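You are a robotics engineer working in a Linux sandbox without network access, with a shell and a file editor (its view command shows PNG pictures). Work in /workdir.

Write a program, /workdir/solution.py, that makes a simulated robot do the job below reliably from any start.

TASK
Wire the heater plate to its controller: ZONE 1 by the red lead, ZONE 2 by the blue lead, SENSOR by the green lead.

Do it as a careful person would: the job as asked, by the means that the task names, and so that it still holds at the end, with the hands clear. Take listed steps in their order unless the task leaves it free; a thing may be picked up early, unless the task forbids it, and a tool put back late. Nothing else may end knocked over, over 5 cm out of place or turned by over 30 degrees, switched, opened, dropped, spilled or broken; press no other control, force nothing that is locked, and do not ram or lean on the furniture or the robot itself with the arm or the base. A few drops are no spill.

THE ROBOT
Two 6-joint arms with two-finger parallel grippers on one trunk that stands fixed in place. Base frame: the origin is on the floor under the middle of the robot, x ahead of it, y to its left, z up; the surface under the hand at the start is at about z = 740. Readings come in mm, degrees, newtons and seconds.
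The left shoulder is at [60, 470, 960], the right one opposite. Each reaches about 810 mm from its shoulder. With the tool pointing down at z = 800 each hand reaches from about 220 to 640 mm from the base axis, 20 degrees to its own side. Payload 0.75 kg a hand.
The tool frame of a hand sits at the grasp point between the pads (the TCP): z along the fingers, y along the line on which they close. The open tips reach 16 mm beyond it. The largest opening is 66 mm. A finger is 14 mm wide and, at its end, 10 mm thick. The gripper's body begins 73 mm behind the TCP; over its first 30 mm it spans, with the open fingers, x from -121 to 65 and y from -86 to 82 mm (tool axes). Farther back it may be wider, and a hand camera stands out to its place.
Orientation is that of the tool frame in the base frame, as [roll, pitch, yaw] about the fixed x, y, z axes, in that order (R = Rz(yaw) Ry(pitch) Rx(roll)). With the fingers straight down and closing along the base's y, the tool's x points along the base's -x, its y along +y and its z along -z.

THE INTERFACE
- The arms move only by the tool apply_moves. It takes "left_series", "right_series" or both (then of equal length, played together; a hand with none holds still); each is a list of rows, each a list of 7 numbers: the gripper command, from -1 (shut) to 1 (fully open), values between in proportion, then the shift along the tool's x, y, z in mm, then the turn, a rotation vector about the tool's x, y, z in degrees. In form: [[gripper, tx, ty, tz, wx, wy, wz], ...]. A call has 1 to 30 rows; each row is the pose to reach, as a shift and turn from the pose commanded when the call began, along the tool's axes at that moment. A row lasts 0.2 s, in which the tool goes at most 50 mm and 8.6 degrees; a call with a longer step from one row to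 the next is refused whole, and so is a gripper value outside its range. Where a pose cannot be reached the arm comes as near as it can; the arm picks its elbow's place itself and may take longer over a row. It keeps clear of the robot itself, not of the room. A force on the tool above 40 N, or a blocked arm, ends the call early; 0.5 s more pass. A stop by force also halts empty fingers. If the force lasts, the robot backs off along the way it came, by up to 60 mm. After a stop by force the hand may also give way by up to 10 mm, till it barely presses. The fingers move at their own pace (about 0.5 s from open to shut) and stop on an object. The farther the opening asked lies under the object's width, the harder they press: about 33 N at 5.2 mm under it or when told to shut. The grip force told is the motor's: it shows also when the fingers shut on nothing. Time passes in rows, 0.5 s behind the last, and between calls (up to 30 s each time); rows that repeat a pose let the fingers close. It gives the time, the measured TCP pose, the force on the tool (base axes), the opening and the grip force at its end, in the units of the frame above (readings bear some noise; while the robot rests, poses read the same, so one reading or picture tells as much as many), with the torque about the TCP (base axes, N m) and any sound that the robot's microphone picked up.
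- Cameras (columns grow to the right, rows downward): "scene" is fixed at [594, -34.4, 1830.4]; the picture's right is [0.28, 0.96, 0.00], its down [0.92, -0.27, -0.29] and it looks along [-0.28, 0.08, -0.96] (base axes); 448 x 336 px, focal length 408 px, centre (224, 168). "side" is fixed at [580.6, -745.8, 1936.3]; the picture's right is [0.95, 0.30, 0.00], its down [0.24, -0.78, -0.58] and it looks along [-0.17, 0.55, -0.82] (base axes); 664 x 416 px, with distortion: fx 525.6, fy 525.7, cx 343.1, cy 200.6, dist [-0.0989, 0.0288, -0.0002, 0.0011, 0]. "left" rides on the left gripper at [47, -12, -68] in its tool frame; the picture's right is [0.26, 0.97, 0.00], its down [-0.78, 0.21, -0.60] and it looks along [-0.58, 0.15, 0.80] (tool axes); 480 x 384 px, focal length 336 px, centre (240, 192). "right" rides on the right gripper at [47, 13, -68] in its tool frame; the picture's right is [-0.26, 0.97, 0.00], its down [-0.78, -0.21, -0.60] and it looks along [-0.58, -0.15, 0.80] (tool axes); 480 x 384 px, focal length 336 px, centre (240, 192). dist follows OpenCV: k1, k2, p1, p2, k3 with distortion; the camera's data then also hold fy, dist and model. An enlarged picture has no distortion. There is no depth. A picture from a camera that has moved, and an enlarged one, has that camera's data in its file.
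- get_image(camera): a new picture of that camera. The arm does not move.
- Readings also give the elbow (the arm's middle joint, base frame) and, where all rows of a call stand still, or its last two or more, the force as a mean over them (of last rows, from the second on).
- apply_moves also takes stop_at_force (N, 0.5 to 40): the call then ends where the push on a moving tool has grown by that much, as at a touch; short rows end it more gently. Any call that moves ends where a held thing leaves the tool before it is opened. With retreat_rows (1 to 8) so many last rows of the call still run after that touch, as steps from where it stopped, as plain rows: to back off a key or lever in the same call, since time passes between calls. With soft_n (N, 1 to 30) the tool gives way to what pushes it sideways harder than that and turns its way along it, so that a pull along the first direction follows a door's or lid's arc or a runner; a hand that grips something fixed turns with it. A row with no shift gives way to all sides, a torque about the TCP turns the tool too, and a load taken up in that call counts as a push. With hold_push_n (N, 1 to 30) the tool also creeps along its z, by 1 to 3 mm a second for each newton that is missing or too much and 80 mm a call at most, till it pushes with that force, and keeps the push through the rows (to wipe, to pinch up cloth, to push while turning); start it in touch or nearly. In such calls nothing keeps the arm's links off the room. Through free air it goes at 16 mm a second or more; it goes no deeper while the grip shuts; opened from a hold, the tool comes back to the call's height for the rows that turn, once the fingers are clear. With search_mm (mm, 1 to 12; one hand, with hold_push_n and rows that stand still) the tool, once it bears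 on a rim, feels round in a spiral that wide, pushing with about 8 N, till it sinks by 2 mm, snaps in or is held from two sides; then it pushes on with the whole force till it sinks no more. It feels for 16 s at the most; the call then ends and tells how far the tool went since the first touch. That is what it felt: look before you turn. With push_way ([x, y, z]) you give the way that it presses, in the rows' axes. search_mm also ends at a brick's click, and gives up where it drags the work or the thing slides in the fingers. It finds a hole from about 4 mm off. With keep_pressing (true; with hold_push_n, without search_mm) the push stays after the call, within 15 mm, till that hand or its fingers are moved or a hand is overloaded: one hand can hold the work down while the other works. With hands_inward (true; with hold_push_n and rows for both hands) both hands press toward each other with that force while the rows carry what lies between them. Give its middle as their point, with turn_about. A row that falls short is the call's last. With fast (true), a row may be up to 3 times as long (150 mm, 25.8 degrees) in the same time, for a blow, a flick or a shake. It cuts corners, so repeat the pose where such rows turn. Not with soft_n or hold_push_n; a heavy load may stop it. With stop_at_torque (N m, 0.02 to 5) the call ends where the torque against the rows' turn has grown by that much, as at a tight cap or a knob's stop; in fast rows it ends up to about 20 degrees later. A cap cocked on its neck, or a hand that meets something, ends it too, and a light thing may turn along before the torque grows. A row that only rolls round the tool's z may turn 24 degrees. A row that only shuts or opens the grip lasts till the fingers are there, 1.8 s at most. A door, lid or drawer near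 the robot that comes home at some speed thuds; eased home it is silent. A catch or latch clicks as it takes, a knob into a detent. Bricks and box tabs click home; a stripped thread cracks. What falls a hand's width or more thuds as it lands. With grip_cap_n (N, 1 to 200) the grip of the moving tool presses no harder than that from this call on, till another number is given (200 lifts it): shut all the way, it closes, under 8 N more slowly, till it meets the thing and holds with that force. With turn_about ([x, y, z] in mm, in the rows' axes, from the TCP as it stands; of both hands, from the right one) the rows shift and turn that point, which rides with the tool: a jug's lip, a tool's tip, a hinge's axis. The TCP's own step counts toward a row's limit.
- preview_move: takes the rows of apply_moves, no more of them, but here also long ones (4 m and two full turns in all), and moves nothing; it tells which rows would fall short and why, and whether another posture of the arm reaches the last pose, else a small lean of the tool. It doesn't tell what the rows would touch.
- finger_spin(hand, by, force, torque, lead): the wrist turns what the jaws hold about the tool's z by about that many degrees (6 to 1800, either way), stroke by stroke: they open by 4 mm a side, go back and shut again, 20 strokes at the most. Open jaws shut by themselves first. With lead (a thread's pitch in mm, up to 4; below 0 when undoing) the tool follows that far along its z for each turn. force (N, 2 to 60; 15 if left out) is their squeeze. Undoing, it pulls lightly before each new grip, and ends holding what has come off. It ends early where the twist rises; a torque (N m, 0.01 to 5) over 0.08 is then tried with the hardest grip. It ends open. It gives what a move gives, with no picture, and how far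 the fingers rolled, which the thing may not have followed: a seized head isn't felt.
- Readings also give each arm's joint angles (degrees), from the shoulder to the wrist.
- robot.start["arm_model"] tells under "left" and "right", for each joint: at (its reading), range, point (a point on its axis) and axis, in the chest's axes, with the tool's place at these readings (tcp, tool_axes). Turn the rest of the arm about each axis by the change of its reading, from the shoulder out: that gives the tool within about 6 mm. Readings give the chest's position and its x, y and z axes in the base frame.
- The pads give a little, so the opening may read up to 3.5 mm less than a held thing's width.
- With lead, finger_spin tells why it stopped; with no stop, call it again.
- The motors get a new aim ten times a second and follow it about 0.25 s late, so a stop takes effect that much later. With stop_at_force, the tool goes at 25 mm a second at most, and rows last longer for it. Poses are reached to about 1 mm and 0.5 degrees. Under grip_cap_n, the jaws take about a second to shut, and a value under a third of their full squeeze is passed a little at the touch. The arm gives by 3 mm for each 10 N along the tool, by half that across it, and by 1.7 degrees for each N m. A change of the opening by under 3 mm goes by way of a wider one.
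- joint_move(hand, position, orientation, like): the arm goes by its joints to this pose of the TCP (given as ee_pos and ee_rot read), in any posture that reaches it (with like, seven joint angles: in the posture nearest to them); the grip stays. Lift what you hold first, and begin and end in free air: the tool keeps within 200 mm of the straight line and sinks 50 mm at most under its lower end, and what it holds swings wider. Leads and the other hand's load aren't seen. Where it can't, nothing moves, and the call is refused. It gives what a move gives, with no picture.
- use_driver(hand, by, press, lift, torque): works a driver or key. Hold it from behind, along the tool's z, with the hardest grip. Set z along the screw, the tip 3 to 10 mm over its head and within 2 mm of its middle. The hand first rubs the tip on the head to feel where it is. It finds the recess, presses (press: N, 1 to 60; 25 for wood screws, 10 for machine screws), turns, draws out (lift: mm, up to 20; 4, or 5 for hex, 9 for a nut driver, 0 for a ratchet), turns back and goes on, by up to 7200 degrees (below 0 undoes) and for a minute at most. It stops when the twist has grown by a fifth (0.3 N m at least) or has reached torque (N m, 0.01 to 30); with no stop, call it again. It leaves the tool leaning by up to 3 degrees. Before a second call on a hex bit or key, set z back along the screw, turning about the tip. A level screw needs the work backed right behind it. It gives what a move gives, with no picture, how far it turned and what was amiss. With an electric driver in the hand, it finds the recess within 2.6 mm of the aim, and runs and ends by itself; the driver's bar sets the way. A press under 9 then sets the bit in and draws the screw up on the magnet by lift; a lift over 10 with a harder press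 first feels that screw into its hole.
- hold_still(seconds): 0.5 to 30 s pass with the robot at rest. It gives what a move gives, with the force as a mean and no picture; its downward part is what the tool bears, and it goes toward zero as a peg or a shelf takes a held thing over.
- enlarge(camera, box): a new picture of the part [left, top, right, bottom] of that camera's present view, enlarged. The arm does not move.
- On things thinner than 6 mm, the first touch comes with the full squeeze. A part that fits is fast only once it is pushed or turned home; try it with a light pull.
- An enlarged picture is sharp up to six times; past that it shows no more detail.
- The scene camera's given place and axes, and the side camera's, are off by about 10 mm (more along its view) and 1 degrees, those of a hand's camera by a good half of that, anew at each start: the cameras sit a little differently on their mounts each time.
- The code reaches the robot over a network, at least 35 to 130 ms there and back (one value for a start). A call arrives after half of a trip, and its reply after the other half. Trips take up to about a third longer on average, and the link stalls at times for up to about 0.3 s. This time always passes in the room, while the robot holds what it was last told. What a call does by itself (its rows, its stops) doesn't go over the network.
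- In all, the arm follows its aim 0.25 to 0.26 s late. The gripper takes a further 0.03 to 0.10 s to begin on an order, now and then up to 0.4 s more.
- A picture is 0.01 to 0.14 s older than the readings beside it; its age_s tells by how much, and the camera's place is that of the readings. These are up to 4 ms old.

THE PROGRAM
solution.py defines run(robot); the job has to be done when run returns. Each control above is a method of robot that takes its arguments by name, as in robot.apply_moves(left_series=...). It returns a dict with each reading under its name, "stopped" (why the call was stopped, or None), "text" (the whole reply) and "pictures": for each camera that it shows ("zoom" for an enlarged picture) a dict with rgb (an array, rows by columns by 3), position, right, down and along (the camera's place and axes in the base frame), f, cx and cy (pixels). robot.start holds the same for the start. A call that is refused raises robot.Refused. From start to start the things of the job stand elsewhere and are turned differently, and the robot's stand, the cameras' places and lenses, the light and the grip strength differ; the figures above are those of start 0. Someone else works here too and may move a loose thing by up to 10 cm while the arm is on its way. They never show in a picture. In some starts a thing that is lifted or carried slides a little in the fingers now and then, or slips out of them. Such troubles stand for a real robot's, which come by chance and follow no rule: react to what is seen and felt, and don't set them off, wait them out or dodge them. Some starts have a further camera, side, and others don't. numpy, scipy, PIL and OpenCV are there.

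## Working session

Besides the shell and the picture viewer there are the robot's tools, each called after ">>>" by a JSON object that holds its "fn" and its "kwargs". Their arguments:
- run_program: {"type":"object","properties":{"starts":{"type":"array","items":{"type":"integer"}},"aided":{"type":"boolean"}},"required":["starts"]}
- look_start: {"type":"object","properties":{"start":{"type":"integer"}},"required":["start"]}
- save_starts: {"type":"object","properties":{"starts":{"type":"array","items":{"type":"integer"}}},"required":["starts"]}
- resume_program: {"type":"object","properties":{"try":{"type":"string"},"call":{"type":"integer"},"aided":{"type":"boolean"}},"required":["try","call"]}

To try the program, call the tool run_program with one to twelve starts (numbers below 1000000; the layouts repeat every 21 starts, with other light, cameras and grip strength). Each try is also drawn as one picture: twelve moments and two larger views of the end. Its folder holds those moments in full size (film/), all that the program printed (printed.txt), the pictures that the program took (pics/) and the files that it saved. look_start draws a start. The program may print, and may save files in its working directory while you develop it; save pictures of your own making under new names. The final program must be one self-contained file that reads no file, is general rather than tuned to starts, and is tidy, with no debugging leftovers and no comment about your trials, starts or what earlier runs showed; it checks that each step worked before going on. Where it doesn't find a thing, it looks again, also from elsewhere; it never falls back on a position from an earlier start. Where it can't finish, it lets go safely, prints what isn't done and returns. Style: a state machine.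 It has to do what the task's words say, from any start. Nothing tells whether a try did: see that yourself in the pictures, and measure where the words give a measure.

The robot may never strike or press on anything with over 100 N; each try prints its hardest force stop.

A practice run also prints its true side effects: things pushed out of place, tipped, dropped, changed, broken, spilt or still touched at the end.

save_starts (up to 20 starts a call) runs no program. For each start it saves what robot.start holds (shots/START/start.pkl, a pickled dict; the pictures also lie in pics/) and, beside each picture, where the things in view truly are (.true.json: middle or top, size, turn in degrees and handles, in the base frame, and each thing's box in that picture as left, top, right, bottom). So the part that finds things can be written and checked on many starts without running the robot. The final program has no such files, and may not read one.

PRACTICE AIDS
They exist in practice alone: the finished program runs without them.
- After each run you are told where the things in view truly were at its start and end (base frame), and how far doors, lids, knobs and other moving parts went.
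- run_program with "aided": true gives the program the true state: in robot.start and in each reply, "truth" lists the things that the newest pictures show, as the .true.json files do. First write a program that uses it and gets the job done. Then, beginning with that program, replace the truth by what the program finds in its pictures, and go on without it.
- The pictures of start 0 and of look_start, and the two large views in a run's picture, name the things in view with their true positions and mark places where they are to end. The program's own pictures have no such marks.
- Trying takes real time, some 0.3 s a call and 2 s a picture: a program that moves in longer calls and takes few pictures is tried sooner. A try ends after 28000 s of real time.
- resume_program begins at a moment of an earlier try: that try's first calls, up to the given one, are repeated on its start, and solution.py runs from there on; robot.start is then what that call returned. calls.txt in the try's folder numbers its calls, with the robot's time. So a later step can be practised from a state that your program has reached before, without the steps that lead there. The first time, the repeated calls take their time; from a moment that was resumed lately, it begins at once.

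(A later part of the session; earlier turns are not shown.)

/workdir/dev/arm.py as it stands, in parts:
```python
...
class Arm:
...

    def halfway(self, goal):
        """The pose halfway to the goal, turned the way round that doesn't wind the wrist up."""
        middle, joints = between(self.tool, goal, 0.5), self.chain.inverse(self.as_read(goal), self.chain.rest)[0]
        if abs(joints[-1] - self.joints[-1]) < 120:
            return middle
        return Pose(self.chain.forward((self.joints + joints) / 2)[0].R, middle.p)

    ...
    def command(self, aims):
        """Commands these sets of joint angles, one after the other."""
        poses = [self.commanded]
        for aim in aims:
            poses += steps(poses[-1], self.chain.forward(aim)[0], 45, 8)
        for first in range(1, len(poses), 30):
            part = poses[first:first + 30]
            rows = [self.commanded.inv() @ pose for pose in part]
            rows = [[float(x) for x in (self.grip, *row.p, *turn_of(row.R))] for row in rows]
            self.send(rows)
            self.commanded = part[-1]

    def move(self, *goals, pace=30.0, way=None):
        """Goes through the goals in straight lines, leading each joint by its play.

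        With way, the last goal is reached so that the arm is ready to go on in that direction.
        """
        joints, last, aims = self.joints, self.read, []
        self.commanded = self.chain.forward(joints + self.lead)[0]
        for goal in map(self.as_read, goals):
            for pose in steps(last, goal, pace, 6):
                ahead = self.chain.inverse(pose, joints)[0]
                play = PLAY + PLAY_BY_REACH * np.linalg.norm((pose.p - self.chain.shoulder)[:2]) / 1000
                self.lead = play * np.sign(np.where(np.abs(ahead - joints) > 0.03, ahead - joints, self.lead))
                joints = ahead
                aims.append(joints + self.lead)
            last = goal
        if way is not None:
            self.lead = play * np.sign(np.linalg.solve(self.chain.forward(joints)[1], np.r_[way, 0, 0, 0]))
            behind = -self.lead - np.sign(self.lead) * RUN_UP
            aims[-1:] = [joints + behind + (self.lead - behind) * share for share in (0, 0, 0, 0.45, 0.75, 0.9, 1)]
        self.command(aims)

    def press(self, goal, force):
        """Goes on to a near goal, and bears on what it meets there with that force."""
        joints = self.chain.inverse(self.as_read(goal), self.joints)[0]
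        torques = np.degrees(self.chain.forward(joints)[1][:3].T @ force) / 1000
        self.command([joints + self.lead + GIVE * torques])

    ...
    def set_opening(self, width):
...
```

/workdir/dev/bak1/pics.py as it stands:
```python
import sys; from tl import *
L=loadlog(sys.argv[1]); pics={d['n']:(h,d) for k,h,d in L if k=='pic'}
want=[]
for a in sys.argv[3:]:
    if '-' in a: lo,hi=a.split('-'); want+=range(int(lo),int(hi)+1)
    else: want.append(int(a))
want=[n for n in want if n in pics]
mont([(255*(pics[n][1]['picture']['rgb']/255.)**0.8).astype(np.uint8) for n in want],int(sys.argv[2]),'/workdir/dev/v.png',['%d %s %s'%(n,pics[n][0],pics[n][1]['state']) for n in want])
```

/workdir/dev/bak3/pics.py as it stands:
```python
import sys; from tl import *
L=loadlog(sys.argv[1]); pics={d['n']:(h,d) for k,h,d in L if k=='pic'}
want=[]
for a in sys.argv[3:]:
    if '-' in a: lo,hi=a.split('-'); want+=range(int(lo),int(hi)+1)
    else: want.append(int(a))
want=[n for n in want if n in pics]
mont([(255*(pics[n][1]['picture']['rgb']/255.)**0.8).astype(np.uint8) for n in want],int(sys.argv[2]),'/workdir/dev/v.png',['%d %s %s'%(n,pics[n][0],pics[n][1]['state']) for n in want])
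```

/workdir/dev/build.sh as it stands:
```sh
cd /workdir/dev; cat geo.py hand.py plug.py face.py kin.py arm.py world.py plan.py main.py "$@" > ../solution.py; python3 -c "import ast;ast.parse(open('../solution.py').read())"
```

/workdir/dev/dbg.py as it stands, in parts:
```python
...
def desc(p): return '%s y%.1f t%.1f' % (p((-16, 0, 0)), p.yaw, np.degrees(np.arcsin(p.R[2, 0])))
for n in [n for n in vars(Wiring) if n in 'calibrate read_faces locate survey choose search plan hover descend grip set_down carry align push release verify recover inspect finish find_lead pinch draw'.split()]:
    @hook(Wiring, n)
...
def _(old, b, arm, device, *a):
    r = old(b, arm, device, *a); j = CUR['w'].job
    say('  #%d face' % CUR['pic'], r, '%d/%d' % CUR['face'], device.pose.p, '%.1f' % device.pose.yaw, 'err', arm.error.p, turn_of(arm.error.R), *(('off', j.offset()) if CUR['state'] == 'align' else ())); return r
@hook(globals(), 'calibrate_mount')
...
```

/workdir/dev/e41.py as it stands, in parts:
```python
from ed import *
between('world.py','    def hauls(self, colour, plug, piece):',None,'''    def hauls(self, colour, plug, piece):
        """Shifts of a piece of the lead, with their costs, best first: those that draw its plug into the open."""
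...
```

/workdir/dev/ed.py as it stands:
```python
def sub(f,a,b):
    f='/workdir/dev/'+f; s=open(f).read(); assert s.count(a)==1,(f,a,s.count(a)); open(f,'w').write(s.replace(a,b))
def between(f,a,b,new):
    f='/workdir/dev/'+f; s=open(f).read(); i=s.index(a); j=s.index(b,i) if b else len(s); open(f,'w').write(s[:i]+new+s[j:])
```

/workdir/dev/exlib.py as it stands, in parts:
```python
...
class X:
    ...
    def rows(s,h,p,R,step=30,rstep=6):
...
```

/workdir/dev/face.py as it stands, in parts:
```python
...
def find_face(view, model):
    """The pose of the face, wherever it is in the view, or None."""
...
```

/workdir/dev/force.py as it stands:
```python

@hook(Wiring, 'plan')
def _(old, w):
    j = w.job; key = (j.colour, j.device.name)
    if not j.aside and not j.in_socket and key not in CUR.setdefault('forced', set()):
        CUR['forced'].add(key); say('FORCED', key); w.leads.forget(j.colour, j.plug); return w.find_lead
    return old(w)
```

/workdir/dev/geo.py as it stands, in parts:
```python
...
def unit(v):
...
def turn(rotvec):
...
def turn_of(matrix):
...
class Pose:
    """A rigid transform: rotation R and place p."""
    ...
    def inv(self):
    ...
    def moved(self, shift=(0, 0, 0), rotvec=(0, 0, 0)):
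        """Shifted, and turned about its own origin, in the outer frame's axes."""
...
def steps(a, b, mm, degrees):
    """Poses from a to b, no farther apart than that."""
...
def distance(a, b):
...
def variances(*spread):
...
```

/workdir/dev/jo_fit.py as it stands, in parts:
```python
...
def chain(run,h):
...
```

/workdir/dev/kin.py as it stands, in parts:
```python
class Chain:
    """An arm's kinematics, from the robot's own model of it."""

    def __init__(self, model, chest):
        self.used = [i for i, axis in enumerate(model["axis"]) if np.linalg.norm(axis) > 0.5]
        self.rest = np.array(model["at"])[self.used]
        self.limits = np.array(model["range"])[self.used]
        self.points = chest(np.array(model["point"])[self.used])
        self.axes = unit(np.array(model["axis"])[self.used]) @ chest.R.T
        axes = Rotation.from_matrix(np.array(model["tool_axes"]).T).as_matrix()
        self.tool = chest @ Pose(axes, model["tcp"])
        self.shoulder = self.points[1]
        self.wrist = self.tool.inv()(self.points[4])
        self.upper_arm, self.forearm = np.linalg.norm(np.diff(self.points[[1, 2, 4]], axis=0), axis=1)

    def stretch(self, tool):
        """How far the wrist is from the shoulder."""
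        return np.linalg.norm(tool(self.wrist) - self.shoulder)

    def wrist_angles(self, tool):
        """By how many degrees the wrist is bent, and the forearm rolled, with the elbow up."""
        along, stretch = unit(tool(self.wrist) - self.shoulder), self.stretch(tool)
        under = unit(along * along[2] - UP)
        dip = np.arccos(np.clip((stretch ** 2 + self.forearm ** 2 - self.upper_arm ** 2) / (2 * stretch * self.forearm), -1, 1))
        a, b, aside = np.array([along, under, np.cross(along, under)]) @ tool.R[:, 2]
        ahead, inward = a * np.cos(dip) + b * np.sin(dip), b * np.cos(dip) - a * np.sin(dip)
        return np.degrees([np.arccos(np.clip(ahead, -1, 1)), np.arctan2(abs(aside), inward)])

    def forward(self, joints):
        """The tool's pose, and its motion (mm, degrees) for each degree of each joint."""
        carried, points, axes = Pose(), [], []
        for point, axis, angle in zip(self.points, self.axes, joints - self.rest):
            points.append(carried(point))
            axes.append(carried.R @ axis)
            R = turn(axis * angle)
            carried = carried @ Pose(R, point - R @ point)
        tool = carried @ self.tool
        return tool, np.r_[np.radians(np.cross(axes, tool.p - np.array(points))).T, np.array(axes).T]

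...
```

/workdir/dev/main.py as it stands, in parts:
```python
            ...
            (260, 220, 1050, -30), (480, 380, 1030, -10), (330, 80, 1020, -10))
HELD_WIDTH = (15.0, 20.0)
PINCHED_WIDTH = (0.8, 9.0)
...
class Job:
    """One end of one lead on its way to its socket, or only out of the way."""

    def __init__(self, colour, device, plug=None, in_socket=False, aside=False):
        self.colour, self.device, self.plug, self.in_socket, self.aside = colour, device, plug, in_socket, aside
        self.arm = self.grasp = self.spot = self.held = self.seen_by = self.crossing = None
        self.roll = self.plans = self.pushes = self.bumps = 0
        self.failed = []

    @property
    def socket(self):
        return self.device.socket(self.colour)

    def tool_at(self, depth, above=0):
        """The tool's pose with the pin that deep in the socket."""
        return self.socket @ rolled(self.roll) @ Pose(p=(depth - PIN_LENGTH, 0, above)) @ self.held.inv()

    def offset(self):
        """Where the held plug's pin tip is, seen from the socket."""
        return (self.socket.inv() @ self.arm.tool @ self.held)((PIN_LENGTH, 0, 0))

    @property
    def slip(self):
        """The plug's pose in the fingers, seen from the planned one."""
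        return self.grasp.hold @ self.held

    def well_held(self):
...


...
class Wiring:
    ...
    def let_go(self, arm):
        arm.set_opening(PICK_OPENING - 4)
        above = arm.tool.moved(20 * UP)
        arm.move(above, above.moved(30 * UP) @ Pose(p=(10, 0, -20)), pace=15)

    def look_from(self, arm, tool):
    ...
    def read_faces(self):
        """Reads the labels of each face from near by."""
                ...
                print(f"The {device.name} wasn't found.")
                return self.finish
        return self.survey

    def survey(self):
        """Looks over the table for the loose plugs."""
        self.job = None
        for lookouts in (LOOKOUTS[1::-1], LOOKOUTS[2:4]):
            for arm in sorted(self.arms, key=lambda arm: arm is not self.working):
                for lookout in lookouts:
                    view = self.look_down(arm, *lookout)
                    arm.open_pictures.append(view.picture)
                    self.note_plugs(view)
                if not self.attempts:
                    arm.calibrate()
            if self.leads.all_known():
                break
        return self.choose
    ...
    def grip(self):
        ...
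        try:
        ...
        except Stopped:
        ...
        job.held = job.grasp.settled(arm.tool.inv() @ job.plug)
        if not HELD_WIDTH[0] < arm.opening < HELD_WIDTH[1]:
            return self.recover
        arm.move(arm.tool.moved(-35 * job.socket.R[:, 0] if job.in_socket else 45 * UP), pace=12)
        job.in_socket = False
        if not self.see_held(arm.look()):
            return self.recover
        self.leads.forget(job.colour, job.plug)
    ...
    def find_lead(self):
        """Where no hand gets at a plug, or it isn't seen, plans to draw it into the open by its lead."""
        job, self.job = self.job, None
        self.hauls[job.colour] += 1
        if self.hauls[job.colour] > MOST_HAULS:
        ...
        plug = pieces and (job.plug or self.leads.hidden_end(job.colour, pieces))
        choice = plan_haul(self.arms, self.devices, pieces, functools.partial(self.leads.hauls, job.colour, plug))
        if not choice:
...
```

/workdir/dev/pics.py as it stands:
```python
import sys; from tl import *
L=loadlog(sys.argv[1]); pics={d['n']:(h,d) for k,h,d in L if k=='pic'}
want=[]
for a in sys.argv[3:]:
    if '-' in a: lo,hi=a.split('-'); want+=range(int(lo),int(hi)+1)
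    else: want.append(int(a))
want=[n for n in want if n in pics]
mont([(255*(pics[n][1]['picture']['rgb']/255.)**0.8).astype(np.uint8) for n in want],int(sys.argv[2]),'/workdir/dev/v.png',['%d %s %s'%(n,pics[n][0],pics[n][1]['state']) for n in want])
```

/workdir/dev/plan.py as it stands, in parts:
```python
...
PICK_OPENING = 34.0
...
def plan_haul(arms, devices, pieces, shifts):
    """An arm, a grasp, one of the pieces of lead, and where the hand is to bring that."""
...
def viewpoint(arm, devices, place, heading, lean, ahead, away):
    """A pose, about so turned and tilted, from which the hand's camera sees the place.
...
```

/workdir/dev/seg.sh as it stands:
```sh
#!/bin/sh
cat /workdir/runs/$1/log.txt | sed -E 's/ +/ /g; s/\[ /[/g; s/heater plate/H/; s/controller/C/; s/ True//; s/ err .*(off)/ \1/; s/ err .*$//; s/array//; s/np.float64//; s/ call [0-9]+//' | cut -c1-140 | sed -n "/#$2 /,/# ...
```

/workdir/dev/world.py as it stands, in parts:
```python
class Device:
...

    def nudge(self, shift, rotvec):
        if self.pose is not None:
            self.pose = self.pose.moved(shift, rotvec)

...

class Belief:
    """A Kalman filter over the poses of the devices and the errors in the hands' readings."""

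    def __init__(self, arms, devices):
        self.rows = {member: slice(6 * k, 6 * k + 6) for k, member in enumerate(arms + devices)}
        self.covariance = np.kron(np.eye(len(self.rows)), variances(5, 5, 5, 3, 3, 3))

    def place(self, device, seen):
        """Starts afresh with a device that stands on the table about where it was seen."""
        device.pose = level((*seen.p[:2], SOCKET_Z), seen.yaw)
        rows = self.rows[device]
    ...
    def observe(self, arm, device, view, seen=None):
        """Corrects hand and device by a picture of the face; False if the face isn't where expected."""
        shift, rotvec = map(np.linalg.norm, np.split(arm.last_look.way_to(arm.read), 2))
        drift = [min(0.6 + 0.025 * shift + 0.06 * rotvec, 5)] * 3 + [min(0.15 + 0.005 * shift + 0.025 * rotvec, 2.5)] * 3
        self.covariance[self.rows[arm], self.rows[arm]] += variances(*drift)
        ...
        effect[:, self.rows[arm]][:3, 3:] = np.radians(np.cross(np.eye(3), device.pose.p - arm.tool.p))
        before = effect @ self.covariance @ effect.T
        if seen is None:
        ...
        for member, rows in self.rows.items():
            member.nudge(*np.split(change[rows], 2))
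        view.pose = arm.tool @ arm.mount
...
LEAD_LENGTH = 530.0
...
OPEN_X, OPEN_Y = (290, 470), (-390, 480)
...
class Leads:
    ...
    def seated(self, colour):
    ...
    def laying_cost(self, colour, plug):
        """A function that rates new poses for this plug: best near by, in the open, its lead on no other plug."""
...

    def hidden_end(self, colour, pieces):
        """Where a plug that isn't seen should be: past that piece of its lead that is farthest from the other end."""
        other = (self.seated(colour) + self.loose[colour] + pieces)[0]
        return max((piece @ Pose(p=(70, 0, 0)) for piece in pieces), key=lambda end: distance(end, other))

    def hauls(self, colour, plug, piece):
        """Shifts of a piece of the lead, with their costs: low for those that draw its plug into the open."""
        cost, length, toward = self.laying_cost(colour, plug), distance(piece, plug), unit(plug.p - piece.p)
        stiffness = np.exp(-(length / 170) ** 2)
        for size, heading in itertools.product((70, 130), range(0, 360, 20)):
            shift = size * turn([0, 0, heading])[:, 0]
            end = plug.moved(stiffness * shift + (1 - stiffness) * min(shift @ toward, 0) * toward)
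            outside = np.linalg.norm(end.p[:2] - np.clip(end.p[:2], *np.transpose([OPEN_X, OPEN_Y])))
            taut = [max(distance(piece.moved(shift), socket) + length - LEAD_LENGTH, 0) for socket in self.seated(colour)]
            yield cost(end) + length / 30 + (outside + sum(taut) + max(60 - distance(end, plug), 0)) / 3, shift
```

```bash
cd /workdir/dev; python3 - <<'E'
from ed import *
sub('kin.py','''"""An arm's kinematics, from the robot's own model of it."""''','''"""An arm's kinematics, from the robot's own model of it and the offsets found in its joints' readings."""''')
sub('kin.py','''        self.limits =''','''        self.offsets = np.zeros(len(self.used))
        self.limits =''')
sub('kin.py','''    def stretch(self, tool):''','''    def nudge(self, change):
        self.offsets += change

    def as_read(self, joints):
        """The tool's pose as the robot reads it."""
        return self.forward(joints - self.offsets)[0]

    def stretch(self, tool):''')
sub('kin.py','zip(self.points, self.axes, joints - self.rest)','zip(self.points, self.axes, joints + self.offsets - self.rest)')
sub('kin.py','''        return np.degrees([np.arccos(np.clip(ahead, -1, 1)), np.arctan2(abs(aside), inward)])''',
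'''        bend, roll = np.degrees([np.arccos(np.clip(ahead, -1, 1)), np.arctan2(abs(aside), inward)])
        return bend - max(self.offsets[4], 0), roll''')
between('arm.py','''    @property
    def read(self):''','''    @property
    def opening''','''    @property
    def read(self):
        return self.chain.as_read(self.joints)

    @property
    def tool(self):
        pose = self.chain.forward(self.joints)[0]
        return Pose(pose.R @ self.error.R, pose.p + self.error.p)

''')
between('arm.py','    def nudge(self, shift','    def halfway','''    def nudge(self, change):
        self.error = self.error.moved(change[:3], self.tool.R.T @ change[3:])

    def inverse(self, tool, near):
        return self.chain.inverse(Pose(tool.R @ self.error.R.T, tool.p - self.error.p), near)

    def reaches(self, tool):
        joints, miss = self.inverse(tool, self.chain.rest)
        return miss < 1 and np.abs(joints[:, None] - self.chain.limits).min() > 4

''')
sub('arm.py','self.chain.inverse(self.as_read(goal), self.chain.rest)[0]','self.inverse(goal, self.chain.rest)[0]')
sub('arm.py','steps(poses[-1], self.chain.forward(aim)[0], 45, 8)','steps(poses[-1], self.chain.as_read(aim), 45, 8)')
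sub('arm.py','''self.joints, self.read, []
        self.commanded = self.chain.forward(joints + self.lead)[0]
        for goal in map(self.as_read, goals):''','''self.joints, self.tool, []
        self.commanded = self.chain.as_read(joints + self.lead)
        for goal in goals:''')
sub('arm.py','ahead = self.chain.inverse(pose, joints)[0]','ahead = self.inverse(pose, joints)[0]')
sub('arm.py','self.chain.inverse(self.as_read(goal), self.joints)[0]','self.inverse(goal, self.joints)[0]')
sub('world.py','''    def nudge(self, shift, rotvec):
        if self.pose is not None:
            self.pose = self.pose.moved(shift, rotvec)''','''    def nudge(self, change):
        if self.pose is not None:
            self.pose = self.pose.moved(change[:3], change[3:])''')
between('world.py','class Belief:','    def place(','''class Belief:
    """A Kalman filter over the devices' poses, the joints' offsets and what error is left in the hands' poses."""

    def __init__(self, arms, devices):
        priors = dict.fromkeys(arms + devices, (5, 5, 5, 1, 1, 1))
        priors.update((arm.chain, (1.3, 0.9, 1.1, 3, 2, 2.4)) for arm in arms)
        self.rows = {member: slice(6 * k, 6 * k + 6) for k, member in enumerate(priors)}
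        self.covariance = variances(*np.concatenate(list(priors.values())))

''')
sub('world.py','[min(0.15 + 0.005 * shift + 0.025 * rotvec, 2.5)]','[min(0.15 + 0.002 * shift + 0.01 * rotvec, 1)]')
sub('world.py','''        before = effect''','''        effect[:, self.rows[arm.chain]] = effect[:, self.rows[arm]] @ arm.chain.forward(arm.joints)[1]
        before = effect''')
sub('world.py','member.nudge(*np.split(change[rows], 2))','member.nudge(change[rows])')
sub('main.py','''                return self.finish
        return self.survey

''','''                return self.finish
        return self.measure_joints

    def measure_joints(self):
        """Looks at the faces in unlike postures, which shows the offsets in the joints' readings."""
        for arm, devices in zip(self.arms[::-1], (self.devices[::-1], self.devices)):
            for which, swing, *how in POSTURES:
                device = devices[which]
                tool = viewpoint(arm, self.devices, device.pose((0, 0, 12)), device.pose.yaw + swing * arm.side, *how)
                view = tool and self.look_from(arm, tool)
                seen = view and find_face(view, device.model)
                if seen and distance(seen, device.pose) < 90:
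                    self.belief.observe(arm, device, view, seen)
        return self.survey

''')
sub('main.py','HELD_WIDTH =','''# Postures in which a hand looks at the near (0) or the far (1) face: swing, lean, angle ahead and distance.
POSTURES = ((0, 0, -10, 45, 330), (0, -40, -10, 45, 330), (1, -40, 45, 16, 270))
HELD_WIDTH =''')
sub('dbg.py',"finish find_lead","finish measure_joints find_lead")
sub('dbg.py',"'err', arm.error.p, turn_of(arm.error.R),","'err', arm.error.p, turn_of(arm.error.R), arm.chain.offsets,")
E
grep -n "as_read\|\.read\b" *.py | grep -E "^(arm|main|plan|world|dbg)\.py"; ./seg.sh 020_start3 108 200 | grep -v "^ off" | head -150
```

```text
arm.py:49:        self.commanded = self.last_look = self.read
arm.py:53:        self.mount = self.read.inv() @ picture_pose(self.open_pictures[0])
arm.py:61:        return self.chain.as_read(self.joints)
arm.py:92:            self.commanded, self.lead = self.read, np.zeros(6)
arm.py:99:            poses += steps(poses[-1], self.chain.as_read(aim), 45, 8)
arm.py:113:        self.commanded = self.chain.as_read(joints + self.lead)
dbg.py:52:    LOG.append(('pic', arm.name, dict(n=CUR['pic'], state=CUR['state'], picture=p, truth=CUR['truth'], tool=P(arm.tool), read=P(arm.read), mount=P(arm.mount), opening=arm.opening, q=arm.joints,
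world.py:53:        shift, rotvec = map(np.linalg.norm, np.split(arm.last_look.way_to(arm.read), 2))
world.py:56:        arm.last_look = arm.read
 #108 loose {'b': [(306, 275, 36)], 'g': [(279, 280, 49)]}
 #109 loose {'g': [(335, -278, -46)]}
 #110 loose {'g': [(339, -298, -44)]}
 #111 loose {'b': [(306, 327, 38)], 'g': [(279, 332, 52)]}
HOVER 581s left [16 0 0 0] None
 #112 plug [300.2 328.4 746.1] y40.8 t1.0 miss [-60.4 -2.5 97.3] T[300. 290. 749.] y39 t0
 #113 loose {'b': [(302, 324, 38)], 'g': [(276, 329, 52)]}
HOVER 591s left [10 0 12 0] (([380., 360.]), 55)
 #114 plug [267.5 320.4 750.3] y53.1 t0.8 miss [-43.8 -18.3 93.2] T[276. 292. 749.] y52 t2
DESCEND 597s ('blue', (-1.0))
 #115 plug [272. 317.1 752.5] y54.0 t1.0 miss [-5.4 10.4 36.2] T[276. 292. 749.] y52 t2
 #116 plug [272.7 316.3 753.4] y54.3 t1.7 miss [1.3 11.8 22.5] T[276. 292. 749.] y52 t2
 #117 plug [272.2 316.7 753.2] y54.2 t1.4 miss [0.8 1.3 22.6] T[276. 292. 749.] y52 t2
 #118 plug [274.4 315.7 753.5] y52.0 t1.5 miss [-0.6 -2. 17.3] T[277. 290. 750.] y50 t1
 #119 plug [271.7 319.5 755. ] y53.3 t2.5 miss [-1.7 -9.2 0.3] T[273. 294. 749.] y49 t1
 #120 plug False [271.7 319.5 755. ] y53.3 t2.5 miss [1. 6.5 0.6] T[262. 306. 750.] y47 t4
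 #121 plug False [271.7 319.5 755. ] y53.3 t2.5 miss [0.3 1.9 0.2] T[266. 303. 750.] y47 t3
 width 39.3
 heard None stopped in row 1 (left hand): the force on the tool passed its limit at 54 N (the readings
 width 35.5
 width 33.8
RECOVER 621s green C ASIDE
SURVEY 624s
 heard thud, thud 
 #122 loose {'b': [(256, 198, 27)], 'g': [(361, 266, -1)]}
 #123 loose {}
 #124 loose {'g': [(331, -164, -14)]}
 #125 loose {'g': [(333, -194, -13)]}
 #126 loose {'b': [(223, 193, 29)]}
HOVER 652s left [28 0 0 180] (([350., 420.]), 28)
 #127 plug [237.6 183.3 765.5] y31.4 t-1.5 miss [45.9 12.6 63.2] T[246. 182. 751.] y27 t9
HOVER 659s left [28 0 0 180] (([350., 420.]), 28)
 #128 plug [234. 179.5 768.2] y31.0 t-2.4 miss [70.7 3.3 74. ] T[246. 182. 751.] y27 t9
 #129 plug [233.8 183.8 760.8] y31.6 t-1.9 miss [11.3 -5.1 41.8] T[246. 182. 751.] y27 t9
 #130 plug False [233.8 183.8 760.8] y31.6 t-1.9 miss [-0.7 -0.7 13.8] T[246. 182. 751.] y27 t9
 #131 loose {'b': [(224, 194, 29)]}
HOVER 678s left [28 0 0 180] (([350., 420.]), 28)
 #132 plug [237.6 183.4 765.6] y31.1 t-1.8 miss [44.1 14.3 63.3] T[246. 182. 751.] y27 t9
HOVER 686s left [28 0 0 180] (([350., 420.]), 28)
 #133 plug [234. 179.7 768.4] y31.3 t-2.0 miss [72.6 2. 71.5] T[246. 182. 751.] y27 t9
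 #134 plug [234. 183.7 760.3] y31.6 t-1.5 miss [10. -4.1 42.4] T[246. 182. 751.] y27 t9
 #135 plug False [234. 183.7 760.3] y31.6 t-1.5 miss [-0.1 -0.6 14.1] T[246. 182. 751.] y27 t9
 #136 loose {'b': [(224, 194, 29)]}
FIND_LEAD 705s
PINCH 725s
 haul blue right [28 0 0 0] [363.7 -66.2 749.5] y5.7 t0.0 [46.9 -114.4 10.4] opening 65.7 tool [276.6 -120.6 1094.6]
 pinched 4.0 [-4.7, -11.6, 6.6] [336.3, -27.7, 759.5] time_s: 745.8 | left_ee_pos: [299.9, 367.2, 991.6] | left_ee_rot: [-179.0, -3.7, -173.
DRAW 747s
 haul blue right [28 0 0 0] [363.7 -66.2 749.5] y5.7 t0.0 [46.9 -114.4 10.4] opening 4.0 tool [341.6 -28.8 788.6]
SURVEY 754s
 #143 loose {'g': [(303, -215, -25)]}
 #144 loose {'g': [(308, -240, -23)]}
 #145 loose {'g': [(352, 273, 14)]}
 #146 loose {}
 #147 loose {}
 #148 loose {}
 #149 loose {}
 #150 loose {}
SEARCH 783s blue C 
 #151 loose {}
 #152 loose {'g': [(351, 273, 14)]}
 #153 loose {}
 #154 loose {}
 #155 loose {'g': [(344, 262, 16)]}
 #156 loose {}
 #157 loose {'g': [(354, 283, 14)]}
 #158 loose {'g': [(308, -240, -23)]}
 #159 loose {'g': [(304, -214, -24)]}
 #160 loose {}
 #161 loose {}
 #162 loose {'g': [(307, -226, -22)]}
 #163 loose {}
 #164 loose {'g': [(300, -202, -25)]}
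INSPECT 827s
 #165 face 171/172 [550.9 -53.4 784.5] 14.8
 #165 socket red [-1.2 0.5 0.2] q0.83 T[552. -134. 784.] y13 t1
 #165 socket blue [-2.2 -0.4 0.3] q0.71 T[521. -15. 785.] y17 t1
 #165 socket green False None q0.00 T[279. -192. 749.] y-20 t0
 #166 face 167/185 [551. -53.7 784.5] 14.5
 #166 socket green False None q0.00 T[279. -192. 749.] y-20 t0
 #167 face 173/178 [551.3 -54. 784.5] 14.2
 #167 socket green False None q0.00 T[279. -192. 749.] y-20 t0
 #168 face 161/167 [538.7 268.3 784.5] 13.2
 #168 socket red [1. 0.3 -0.5] q0.84 T[505. 303. 785.] y12 t1
 #168 socket blue False None q0.00 T[521. -15. 785.] y17 t1
 #168 socket green False None q0.00 T[333. 269. 749.] y19 t0
 #169 face 168/174 [539. 267.6 784.5] 12.9
 #169 socket blue False None q0.00 T[521. -15. 785.] y17 t1
 #169 socket green False None q0.00 T[333. 269. 749.] y19 t0
 #170 face 167/173 [539.3 267. 784.5] 12.5
 #170 socket blue False None q0.00 T[521. -15. 785.] y17 t1
 #170 socket green False None q0.00 T[333. 269. 749.] y19 t0
SEARCH 849s blue C 
 #171 loose {'r': [(535, 239, 7)]}
 #172 loose {'g': [(343, 245, 12)]}
 #173 loose {}
 #174 loose {}
 #175 loose {'g': [(336, 238, 15)]}
 #176 loose {}
 #177 loose {'g': [(351, 260, 12)]}
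 #178 loose {'g': [(288, -245, -21)]}
 #179 loose {'g': [(288, -217, -23)]}
 #180 loose {}
 #181 loose {}
 #182 loose {'g': [(290, -226, -20)]}
 #183 loose {}
 #184 loose {'g': [(288, -209, -23)]}
FIND_LEAD 893s
PINCH 908s
 haul blue right [4 0 0 0] [269.6 -121.8 749.5] y2.4 t0.0 [107.2 43.8 9.5] opening 66.0 tool [279.6 -119.3 1082.6]
 pinched 33.8 [-0.7, 0.5, 4.9] [248.0, -82.8, 766.7] time_s: 928.8 | left_ee_pos: [303.2, 373.1, 986.9] | left_ee_rot: [177.9, -3.1, -171.1]
DRAW 930s
 haul blue right [4 0 0 0] [269.6 -121.8 749.5] y2.4 t0.0 [107.2 43.8 9.5] opening 4.4 tool [247.5 -83.2 791.6]
SURVEY 937s
 #191 loose {'g': [(287, -218, -23)]}
 #192 loose {'g': [(286, -246, -21)]}
 #193 loose {'g': [(345, 245, 12)]}
 #194 loose {'r': [(537, 238, 8)]}
 #195 loose {}
 #196 loose {}
 #197 loose {}
 #198 loose {}
 #199 loose {'g': [(341, 274, 15)]}
HOVER 972s left [22 0 0 0] (([320., 330.]), 55)
 #200 plug [338.6 296.1 748.2] y18.0 t1.2 miss [-75.8 -18.6 88.8] T[333. 269. 749.] y19 t0
```

```bash
cd /workdir/dev; python3 pics.py 020_start3 4 112 119 122 128 130 138 140 141 143 145 186 188 189 191 193 196;  ./seg.sh 020_start3 200 300 | grep -v -E "^ off|loose|socket|face" | head -90
```

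```text
 #200 plug [338.6 296.1 748.2] y18.0 t1.2 miss [-75.8 -18.6 88.8] T[333. 269. 749.] y19 t0
 #201 plug [336.4 294.5 752.8] y18.5 t1.7 miss [-8. 1.6 30.9] T[333. 269. 749.] y19 t0
 #202 plug [337.8 294.9 753.7] y18.7 t2.2 miss [-0.9 0.2 11.9] T[333. 269. 749.] y19 t0
 #203 plug [338.3 295.8 754.4] y18.8 t2.1 miss [-0.6 -1.3 -0.4] T[333. 269. 749.] y19 t0
 width 17.3
 #204 held 17.2 [0.4 0.4 0.8] [-0. 0. -0.] q0.77 T[335. 270. 796.] y19 t1
SET_DOWN 986s
SURVEY 995s
SEARCH 1024s blue C 
INSPECT 1067s
SEARCH 1088s blue C 
FIND_LEAD 1132s
PINCH 1148s
 haul blue right [28 0 0 0] [256.5 -80.8 749.5] y170.5 t0.0 [140.1 -47.5 10.4] opening 65.9 tool [279.9 -119.1 1083.6]
 pinched 4.3 [-2.7, -6.9, 9.7] [300.3, -25.1, 747.1] time_s: 1175.1 | left_ee_pos: [300.3, 373.1, 987.1] | left_ee_rot: [177.5, -3.1, -170.2
DRAW 1176s
 haul blue right [28 0 0 0] [256.5 -80.8 749.5] y170.5 t0.0 [140.1 -47.5 10.4] opening 4.3 tool [298.1 -23.4 769.5]
SURVEY 1184s
SEARCH 1219s blue C 
INSPECT 1263s
HOVER 1272s right [45 0 0 0] None
 #278 plug False [517.9 2.2 785.5] y12.0 t0.6 miss [-87.1 1.4 57.8] T[520. -14. 784.] y15 t3
HOVER 1275s right [45 0 0 0] None
 #279 plug False [517.9 2.2 785.5] y12.0 t0.6 miss [-89.7 1.1 52.5] T[520. -14. 784.] y15 t3
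HOVER 1277s right [45 0 0 0] None
 #280 plug False [517.9 2.2 785.5] y12.0 t0.6 miss [-87.5 -0.6 52.7] T[520. -14. 784.] y15 t3
HOVER 1279s right [45 0 0 0] None
 #281 plug False [517.9 2.2 785.5] y12.0 t0.6 miss [-86.9 0.6 55.9] T[520. -14. 784.] y15 t3
HOVER 1281s right [34 0 0 0] None
 #282 plug [510.9 4.4 782.7] y12.8 t-0.6 miss [-72. -4.2 66.9] T[520. -14. 784.] y15 t3
 #283 plug [512.1 3. 782.9] y12.7 t2.0 miss [-12.6 1.6 33.9] T[520. -14. 784.] y15 t3
 #284 plug [511.6 5. 783.6] y12.9 t2.0 miss [0.2 -0.9 13.5] T[520. -14. 784.] y15 t3
 #285 plug [510.9 5.9 782.6] y13.2 t1.8 miss [0.2 0.6 -0.2] T[520. -14. 784.] y15 t3
 width 17.3
 heard pop 
 #286 held 17.2 [0.4 -0.4 -0.4] [-0. 0.3 -0.1] q0.54 T[487. -23. 785.] y15 t3
CARRY 1290s
 #287 held 17.2 [-0.3 -0.2 -0.6] [0. 1. 0.1] q0.67 T[492. -53. 856.] y15 t2
ALIGN 1293s 21 D474 [47.7 32.5 92.3 -27.1 12. 61.2]
 #288 held 17.2 [-0.5 -0.2 -0.2] [0. 0.6 0. ] q0.64 T[507. -26. 786.] y15 t3
 #289 held 17.2 [-0.4 -0.2 -0.2] [0. 0.5 0.1] q0.65 T[512. -17. 785.] y15 t2
 #290 held 16.6 [-0.3 -0. -2.1] [0.1 7.9 0.9] q0.58 T[515. -17. 787.] y11 t-4
 #291 held 16.5 [-1.3 -0.4 -5.6] [-0. 18.4 -0.2] q0.60 T[517. -16. 788.] y8 t-6
SET_DOWN 1306s
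 heard None stopped in row 4 (right hand): the force on the tool passed its limit at 40 N (the reading
RECOVER 1308s blue H 
SURVEY 1312s
FIND_LEAD 1329s
HOVER 1335s left [34 0 0 0] None
 #297 plug [485.1 16.7 740.7] y1.6 t-2.9 miss [-113.2 -23.9 70.2] T[468. -8. 750.] y-7 t-3
HOVER 1340s left [28 0 0 0] None
 #298 plug [473.9 10.7 744.3] y1.0 t-5.3 miss [-61.3 7.5 68. ] T[468. -8. 750.] y-7 t-3
 #299 plug [472.1 11. 748.6] y0.3 t-3.5 miss [-9.7 -3. 33. ] T[468. -8. 750.] y-7 t-3
 #300 plug [474.2 12.2 749.8] y0.6 t-3.2 miss [-2.1 -1.8 12.4] T[468. -8. 750.] y-7 t-3
```

View /workdir/dev/v.png

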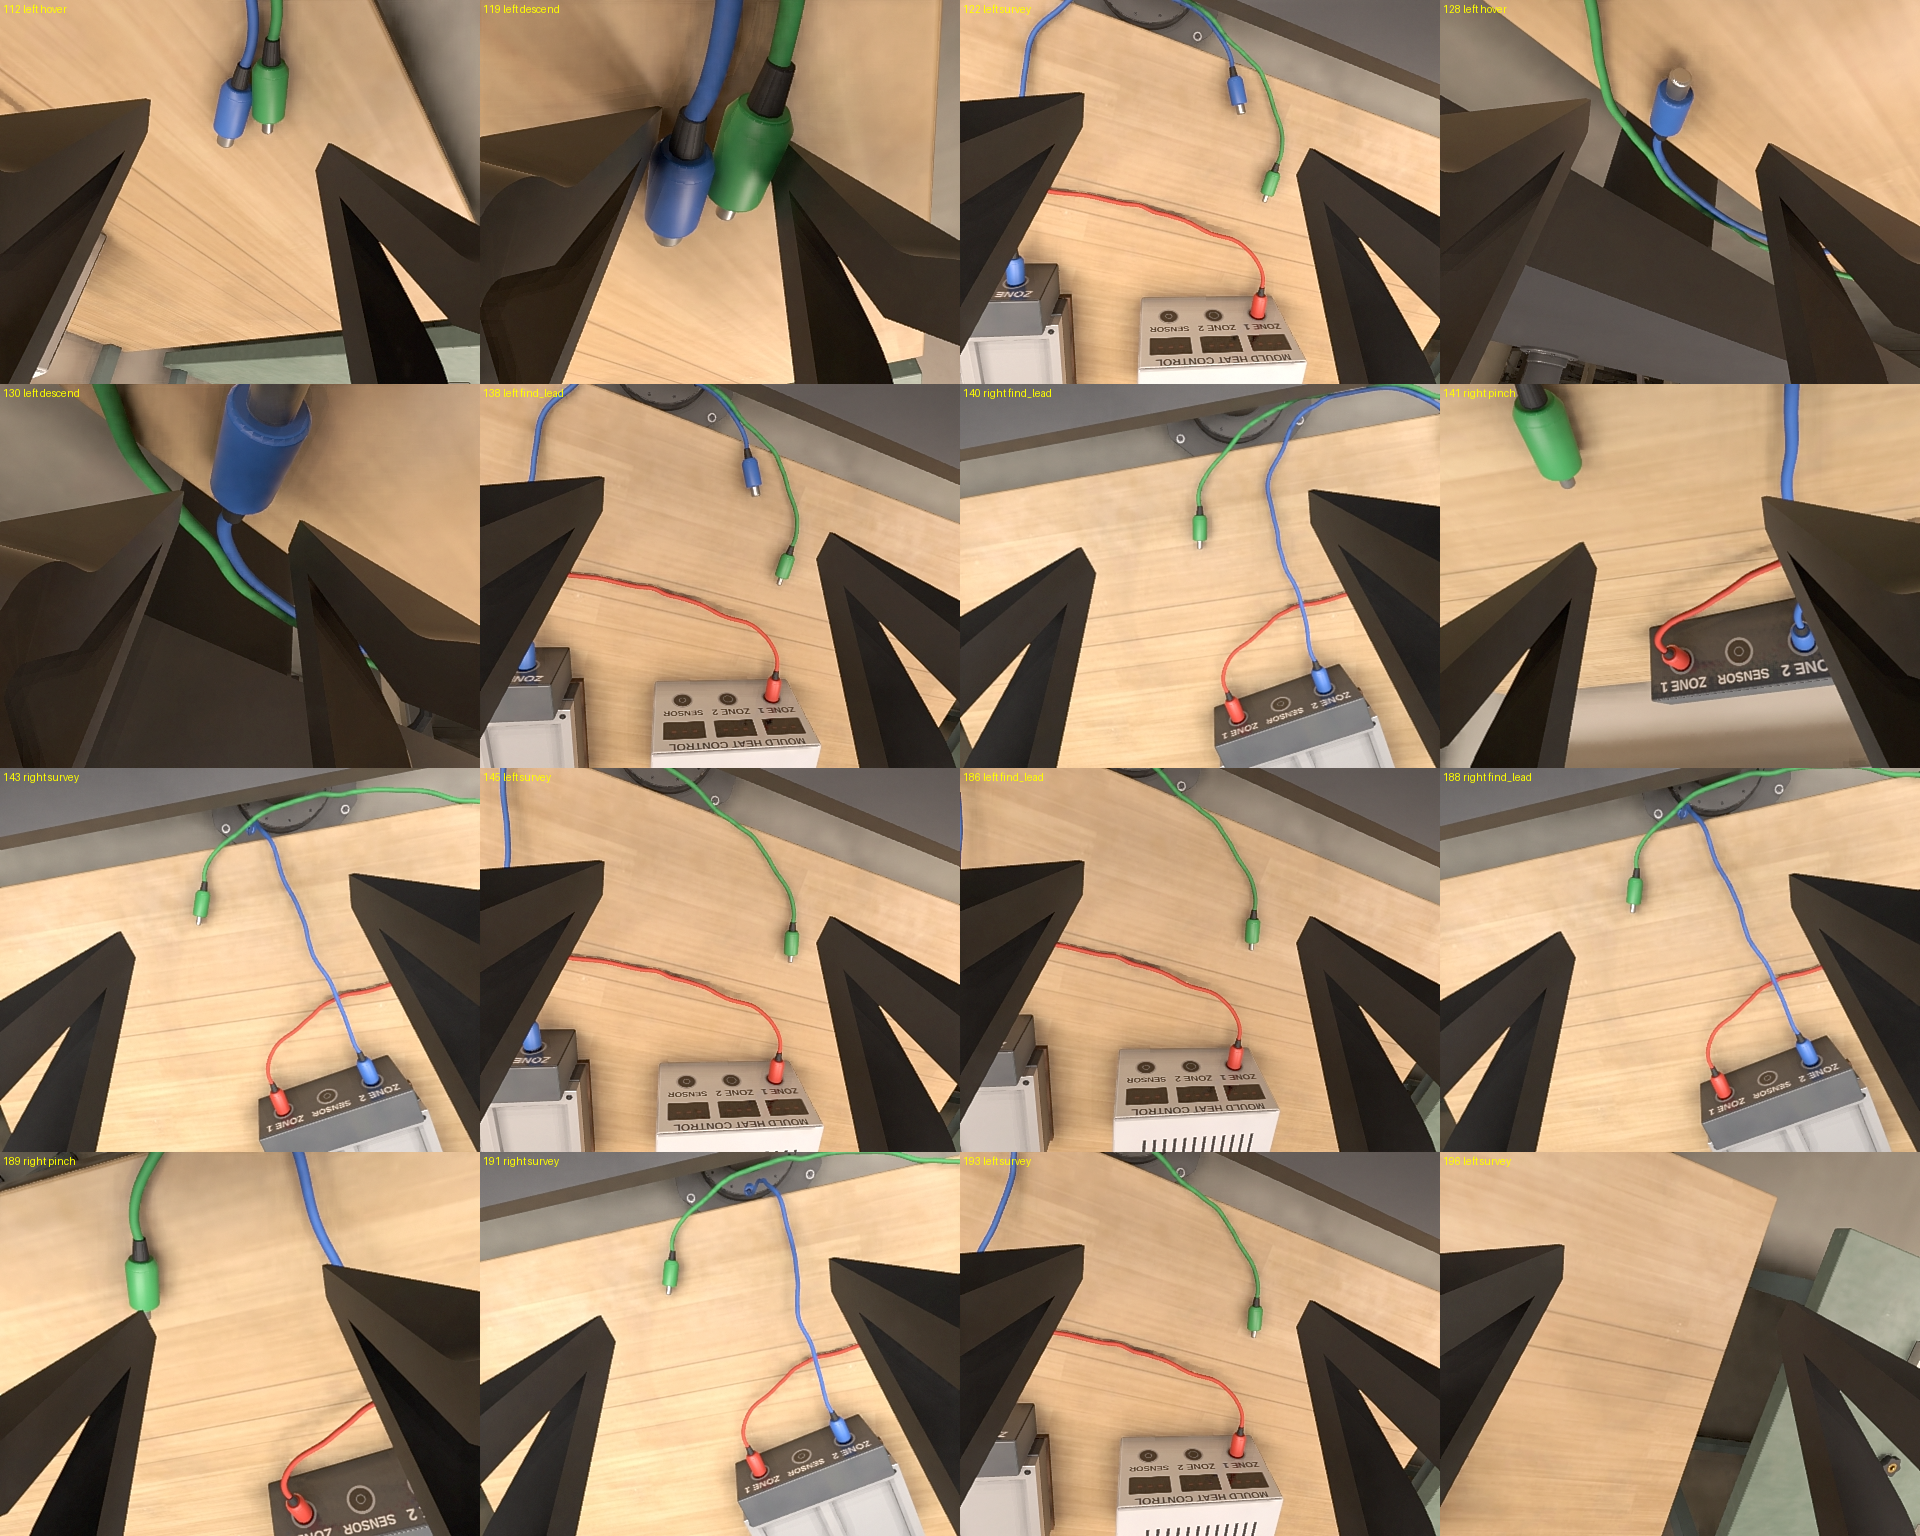

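```bash
cd /workdir/dev; python3 - <<'E'
from ed import *
sub('main.py','''        arm.set_opening(PICK_OPENING - 4)
        above''','''        arm.set_opening(max(PICK_OPENING - 4, arm.opening + 12 * (arm.grip < -0.9)))
        above''')
sub('main.py','''        if not HELD_WIDTH[0] < arm.opening < HELD_WIDTH[1]:
            return self.recover
        arm.move(arm.tool.moved(-35''','''        if not HELD_WIDTH[0] < arm.opening < HELD_WIDTH[1]:
            if arm.opening < HELD_WIDTH[0] or job.in_socket:
                return self.recover
            self.let_go(arm)
            return self.find_lead
        arm.move(arm.tool.moved(-35''')
between('world.py','    def hidden_end(',None,'''    def hidden_end(self, colour, pieces):
        """Where a plug that isn't seen should be: past that piece of its lead that is farthest from the other end."""
        other = (self.seated(colour) + self.loose[colour] + pieces)[0]
        last = max(pieces, key=lambda piece: distance(piece @ Pose(p=(30, 0, 0)), other))
        return last @ Pose(p=(np.clip(LEAD_LENGTH + 60 - distance(last, other), 70, 250), 0, 0))

    def hauls(self, colour, plug, piece):
        """Shifts of a piece of the lead, with their costs: low for those that draw its plug into the open."""
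        cost, length = self.laying_cost(colour, plug), distance(piece, plug)
        stiffness = np.exp(-(length / 170) ** 2)
        for size, heading in itertools.product((70, 130, 220, 340), range(0, 360, 20)):
            shift = size * turn([0, 0, heading])[:, 0]
            spot = piece.moved(shift)
            drawn = max(distance(spot, plug) - length, 0) * unit(spot.p - plug.p)
            end = plug.moved(stiffness * shift + (1 - stiffness) * drawn)
            outside = np.linalg.norm(end.p[:2] - np.clip(end.p[:2], *np.transpose([OPEN_X, OPEN_Y])))
            taut = sum(max(distance(spot, socket) + length - LEAD_LENGTH, 0) for socket in self.seated(colour))
            yield cost(end) + length / 30 + (outside + taut + max(60 - distance(end, plug), 0)) / 3, shift
''')
sub('main.py','''        choice = plan_haul(''','''        pieces = [piece for piece in pieces if unit(plug.inv()(piece.p))[0] < -0.6]
        choice = plan_haul(''')
sub('main.py','''        job, self.job = self.job, None
''','''        job, self.job = self.job, None
''')
E
sed -n '/def find_lead/,/def recover/p' main.py; sh build.sh dbg.py force.py
```

```text
    def find_lead(self):
        """Where no hand gets at a plug, or it isn't seen, plans to draw it into the open by its lead."""
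        job, self.job = self.job, None
        self.hauls[job.colour] += 1
        if self.hauls[job.colour] > MOST_HAULS:
            self.attempts[job.colour, job.device] = MOST_ATTEMPTS
            return self.choose
        pieces = [piece for arm in self.arms for lookout in LOOKOUTS[:2]
                  for piece in find_lead_pieces(self.look_down(arm, *lookout), job.colour)]
        plug = pieces and (job.plug or self.leads.hidden_end(job.colour, pieces))
        pieces = [piece for piece in pieces if unit(plug.inv()(piece.p))[0] < -0.6]
        choice = plan_haul(self.arms, self.devices, pieces, functools.partial(self.leads.hauls, job.colour, plug))
        if not choice:
            return self.choose
        self.haul = Haul(job.colour, *choice)
        return self.pinch

    def pinch(self):
        colour, arm, grasp, piece, _ = self.haul
        arm.set_opening(HOVER_OPENING)
        self.travel(arm, grasp.at(piece) @ HOVER)
        for back in (45, 0):
            seen = [other for other in find_lead_pieces(arm.look(), colour)
                    if distance(other, piece) < 80 and angle_between(other, piece) < 40]
            if not seen:
                return self.survey
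            piece = min(seen, key=lambda other: distance(other, piece))
            arm.set_opening(PICK_OPENING)
            arm.move(grasp.at(piece).moved(14 * UP) @ Pose(p=(0, 0, -back)), pace=15)
        arm.pinch()
        arm.move(arm.tool.moved(30 * UP), pace=10)
        return self.draw if PINCHED_WIDTH[0] < arm.opening < PINCHED_WIDTH[1] else self.recover

    def draw(self):
        _, arm, grasp, piece, goal = self.haul
        self.travel(arm, goal.moved(arm.tool.p - grasp.at(piece).p - 15 * UP), pace=15)
        self.let_go(arm)
        return self.survey

    def recover(self):
```

>>> {"fn": "run_program", "kwargs": {"starts": [22,3,17,15], "aided": true}}

```text
start 22: the program ran to its end; ended at 898 s after 514 calls; force stops 0; side effects: none; picture: runs/021_start22/film.png
truly, at the start (base frame, mm): red lead middle [510.0, 40.0, 744.0]; red plug middle [591.0, 303.0, 749.0], turned -49.0 degrees; red plug middle [506.0, -236.0, 749.0], turned -149.0 degrees; blue lead middle [328.0, 44.0, 744.0]; blue plug middle [399.0, 310.0, 749.0], turned -47.0 degrees; blue plug middle [335.0, -232.0, 749.0], turned -147.0 degrees; green lead middle [237.0, -39.0, 744.0]; green plug middle [270.0, 235.0, 749.0], turned -39.0 degrees; green plug middle [282.0, -311.0, 749.0], turned -139.0 degrees; heat controller middle [630.0, 124.0, 805.0], turned -94.0 degrees
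truly, at the end (base frame, mm): red lead middle [472.0, -23.0, 759.0]; red plug middle [542.0, 192.0, 785.0], turned -93.0 degrees; red plug middle [564.0, -257.0, 784.0], turned -103.0 degrees; blue lead middle [428.0, -3.0, 764.0]; blue plug middle [539.0, 131.0, 785.0], turned -94.0 degrees; blue plug middle [592.0, -136.0, 784.0], turned -102.0 degrees; green lead middle [417.0, -61.0, 765.0]; green plug middle [534.0, 69.0, 785.0], turned -95.0 degrees; green plug middle [578.0, -197.0, 785.0], turned -103.0 degrees
pics 160 {'hover': 9, 'grip': 6, 'push': 6, 'recover': 2, 'find_lead': 7, 'draw': 4, 'inspect': 1}

start 3: the program ran to its end; ended at 890 s after 512 calls; force stops 0; side effects: none; picture: runs/021_start3/film.png
truly, at the start (base frame, mm): red lead middle [428.0, 109.0, 744.0]; red plug middle [454.0, 383.0, 749.0], turned -37.0 degrees; red plug middle [480.0, -162.0, 749.0], turned -137.0 degrees; blue lead middle [383.0, 18.0, 744.0]; blue plug middle [458.0, 282.0, 750.0], turned -48.0 degrees; blue plug middle [385.0, -258.0, 749.0], turned -148.0 degrees; green lead middle [252.0, 23.0, 744.0]; green plug middle [262.0, 299.0, 749.0], turned -34.0 degrees; green plug middle [319.0, -244.0, 749.0], turned -134.0 degrees; heater plate middle [660.0, -44.0, 781.0], turned -76.0 degrees; heat controller middle [608.0, 263.0, 805.0], turned -77.0 degrees
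truly, at the end (base frame, mm): red lead middle [444.0, 68.0, 761.0]; red plug middle [504.0, 303.0, 785.0], turned -77.0 degrees; red plug middle [552.0, -134.0, 785.0], turned -77.0 degrees; blue lead middle [383.0, 92.0, 760.0]; blue plug middle [519.0, 243.0, 785.0], turned -78.0 degrees; blue plug middle [522.0, -13.0, 785.0], turned -77.0 degrees; green lead middle [397.0, 28.0, 766.0]; green plug middle [533.0, 182.0, 785.0], turned -78.0 degrees; green plug middle [537.0, -74.0, 785.0], turned -76.0 degrees; heat controller middle [608.0, 263.0, 805.0], turned -77.0 degrees
pics 164 {'hover': 8, 'grip': 8, 'set_down': 2, 'push': 6, 'find_lead': 6, 'draw': 5, 'inspect': 1}

start 17: the program ran to its end; ended at 1020 s after 595 calls; force stops 1, the hardest at 40 N; side effects: none; picture: runs/021_start17/film.png
truly, at the start (base frame, mm): red lead middle [354.0, 174.0, 744.0]; red plug middle [346.0, 449.0, 749.0], turned -30.0 degrees; red plug middle [439.0, -89.0, 749.0], turned -130.0 degrees; blue lead middle [434.0, -75.0, 747.0]; blue plug middle [434.0, 202.0, 749.0], turned -31.0 degrees; blue plug middle [523.0, -336.0, 749.0], turned -131.0 degrees; green lead middle [292.0, 77.0, 744.0]; green plug middle [364.0, 343.0, 750.0], turned -47.0 degrees; green plug middle [298.0, -198.0, 749.0], turned -147.0 degrees; heater plate middle [603.0, -70.0, 781.0], turned -90.0 degrees; heat controller middle [616.0, 195.0, 805.0], turned -93.0 degrees
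truly, at the end (base frame, mm): red lead middle [403.0, 62.0, 761.0]; red plug middle [528.0, 261.0, 784.0], turned -93.0 degrees; red plug middle [475.0, -131.0, 785.0], turned -91.0 degrees; blue lead middle [356.0, 109.0, 765.0]; blue plug middle [525.0, 199.0, 785.0], turned -93.0 degrees; blue plug middle [477.0, -7.0, 785.0], turned -89.0 degrees; green lead middle [355.0, 46.0, 767.0]; green plug middle [522.0, 137.0, 785.0], turned -93.0 degrees; green plug middle [477.0, -69.0, 785.0], turned -90.0 degrees; heat controller middle [616.0, 195.0, 805.0], turned -93.0 degrees
pics 189 {'hover': 10, 'grip': 10, 'set_down': 2, 'push': 6, 'recover': 3, 'find_lead': 6, 'draw': 6, 'inspect': 1}

start 15: the program ran to its end; ended at 885 s after 489 calls; force stops 4, the hardest at 40 N; side effects: none; picture: runs/021_start15/film.png
truly, at the start (base frame, mm): red lead middle [502.0, 73.0, 744.0]; red plug middle [542.0, 346.0, 749.0], turned -40.0 degrees; red plug middle [541.0, -200.0, 749.0], turned -140.0 degrees; blue lead middle [387.0, 0.0, 744.0]; blue plug middle [427.0, 273.0, 749.0], turned -40.0 degrees; blue plug middle [427.0, -273.0, 749.0], turned -140.0 degrees; green lead middle [289.0, 26.0, 744.0]; green plug middle [323.0, 300.0, 749.0], turned -39.0 degrees; green plug middle [333.0, -246.0, 749.0], turned -139.0 degrees; heat controller middle [634.0, 177.0, 805.0], turned -107.0 degrees; heater plate middle [707.0, -85.0, 781.0], turned -94.0 degrees
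truly, at the end (base frame, mm): red lead middle [471.0, 75.0, 761.0]; red plug middle [564.0, 263.0, 785.0], turned -106.0 degrees; red plug middle [577.0, -138.0, 785.0], turned -94.0 degrees; blue lead middle [425.0, 99.0, 760.0]; blue plug middle [546.0, 203.0, 785.0], turned -106.0 degrees; blue plug middle [585.0, -14.0, 785.0], turned -94.0 degrees; green lead middle [414.0, 38.0, 763.0]; green plug middle [528.0, 144.0, 784.0], turned -109.0 degrees; green plug middle [582.0, -76.0, 785.0], turned -93.0 degrees; heat controller middle [634.0, 177.0, 805.0], turned -107.0 degrees
pics 154 {'hover': 7, 'grip': 7, 'set_down': 1, 'push': 6, 'recover': 4, 'find_lead': 6, 'draw': 5, 'inspect': 1}
```

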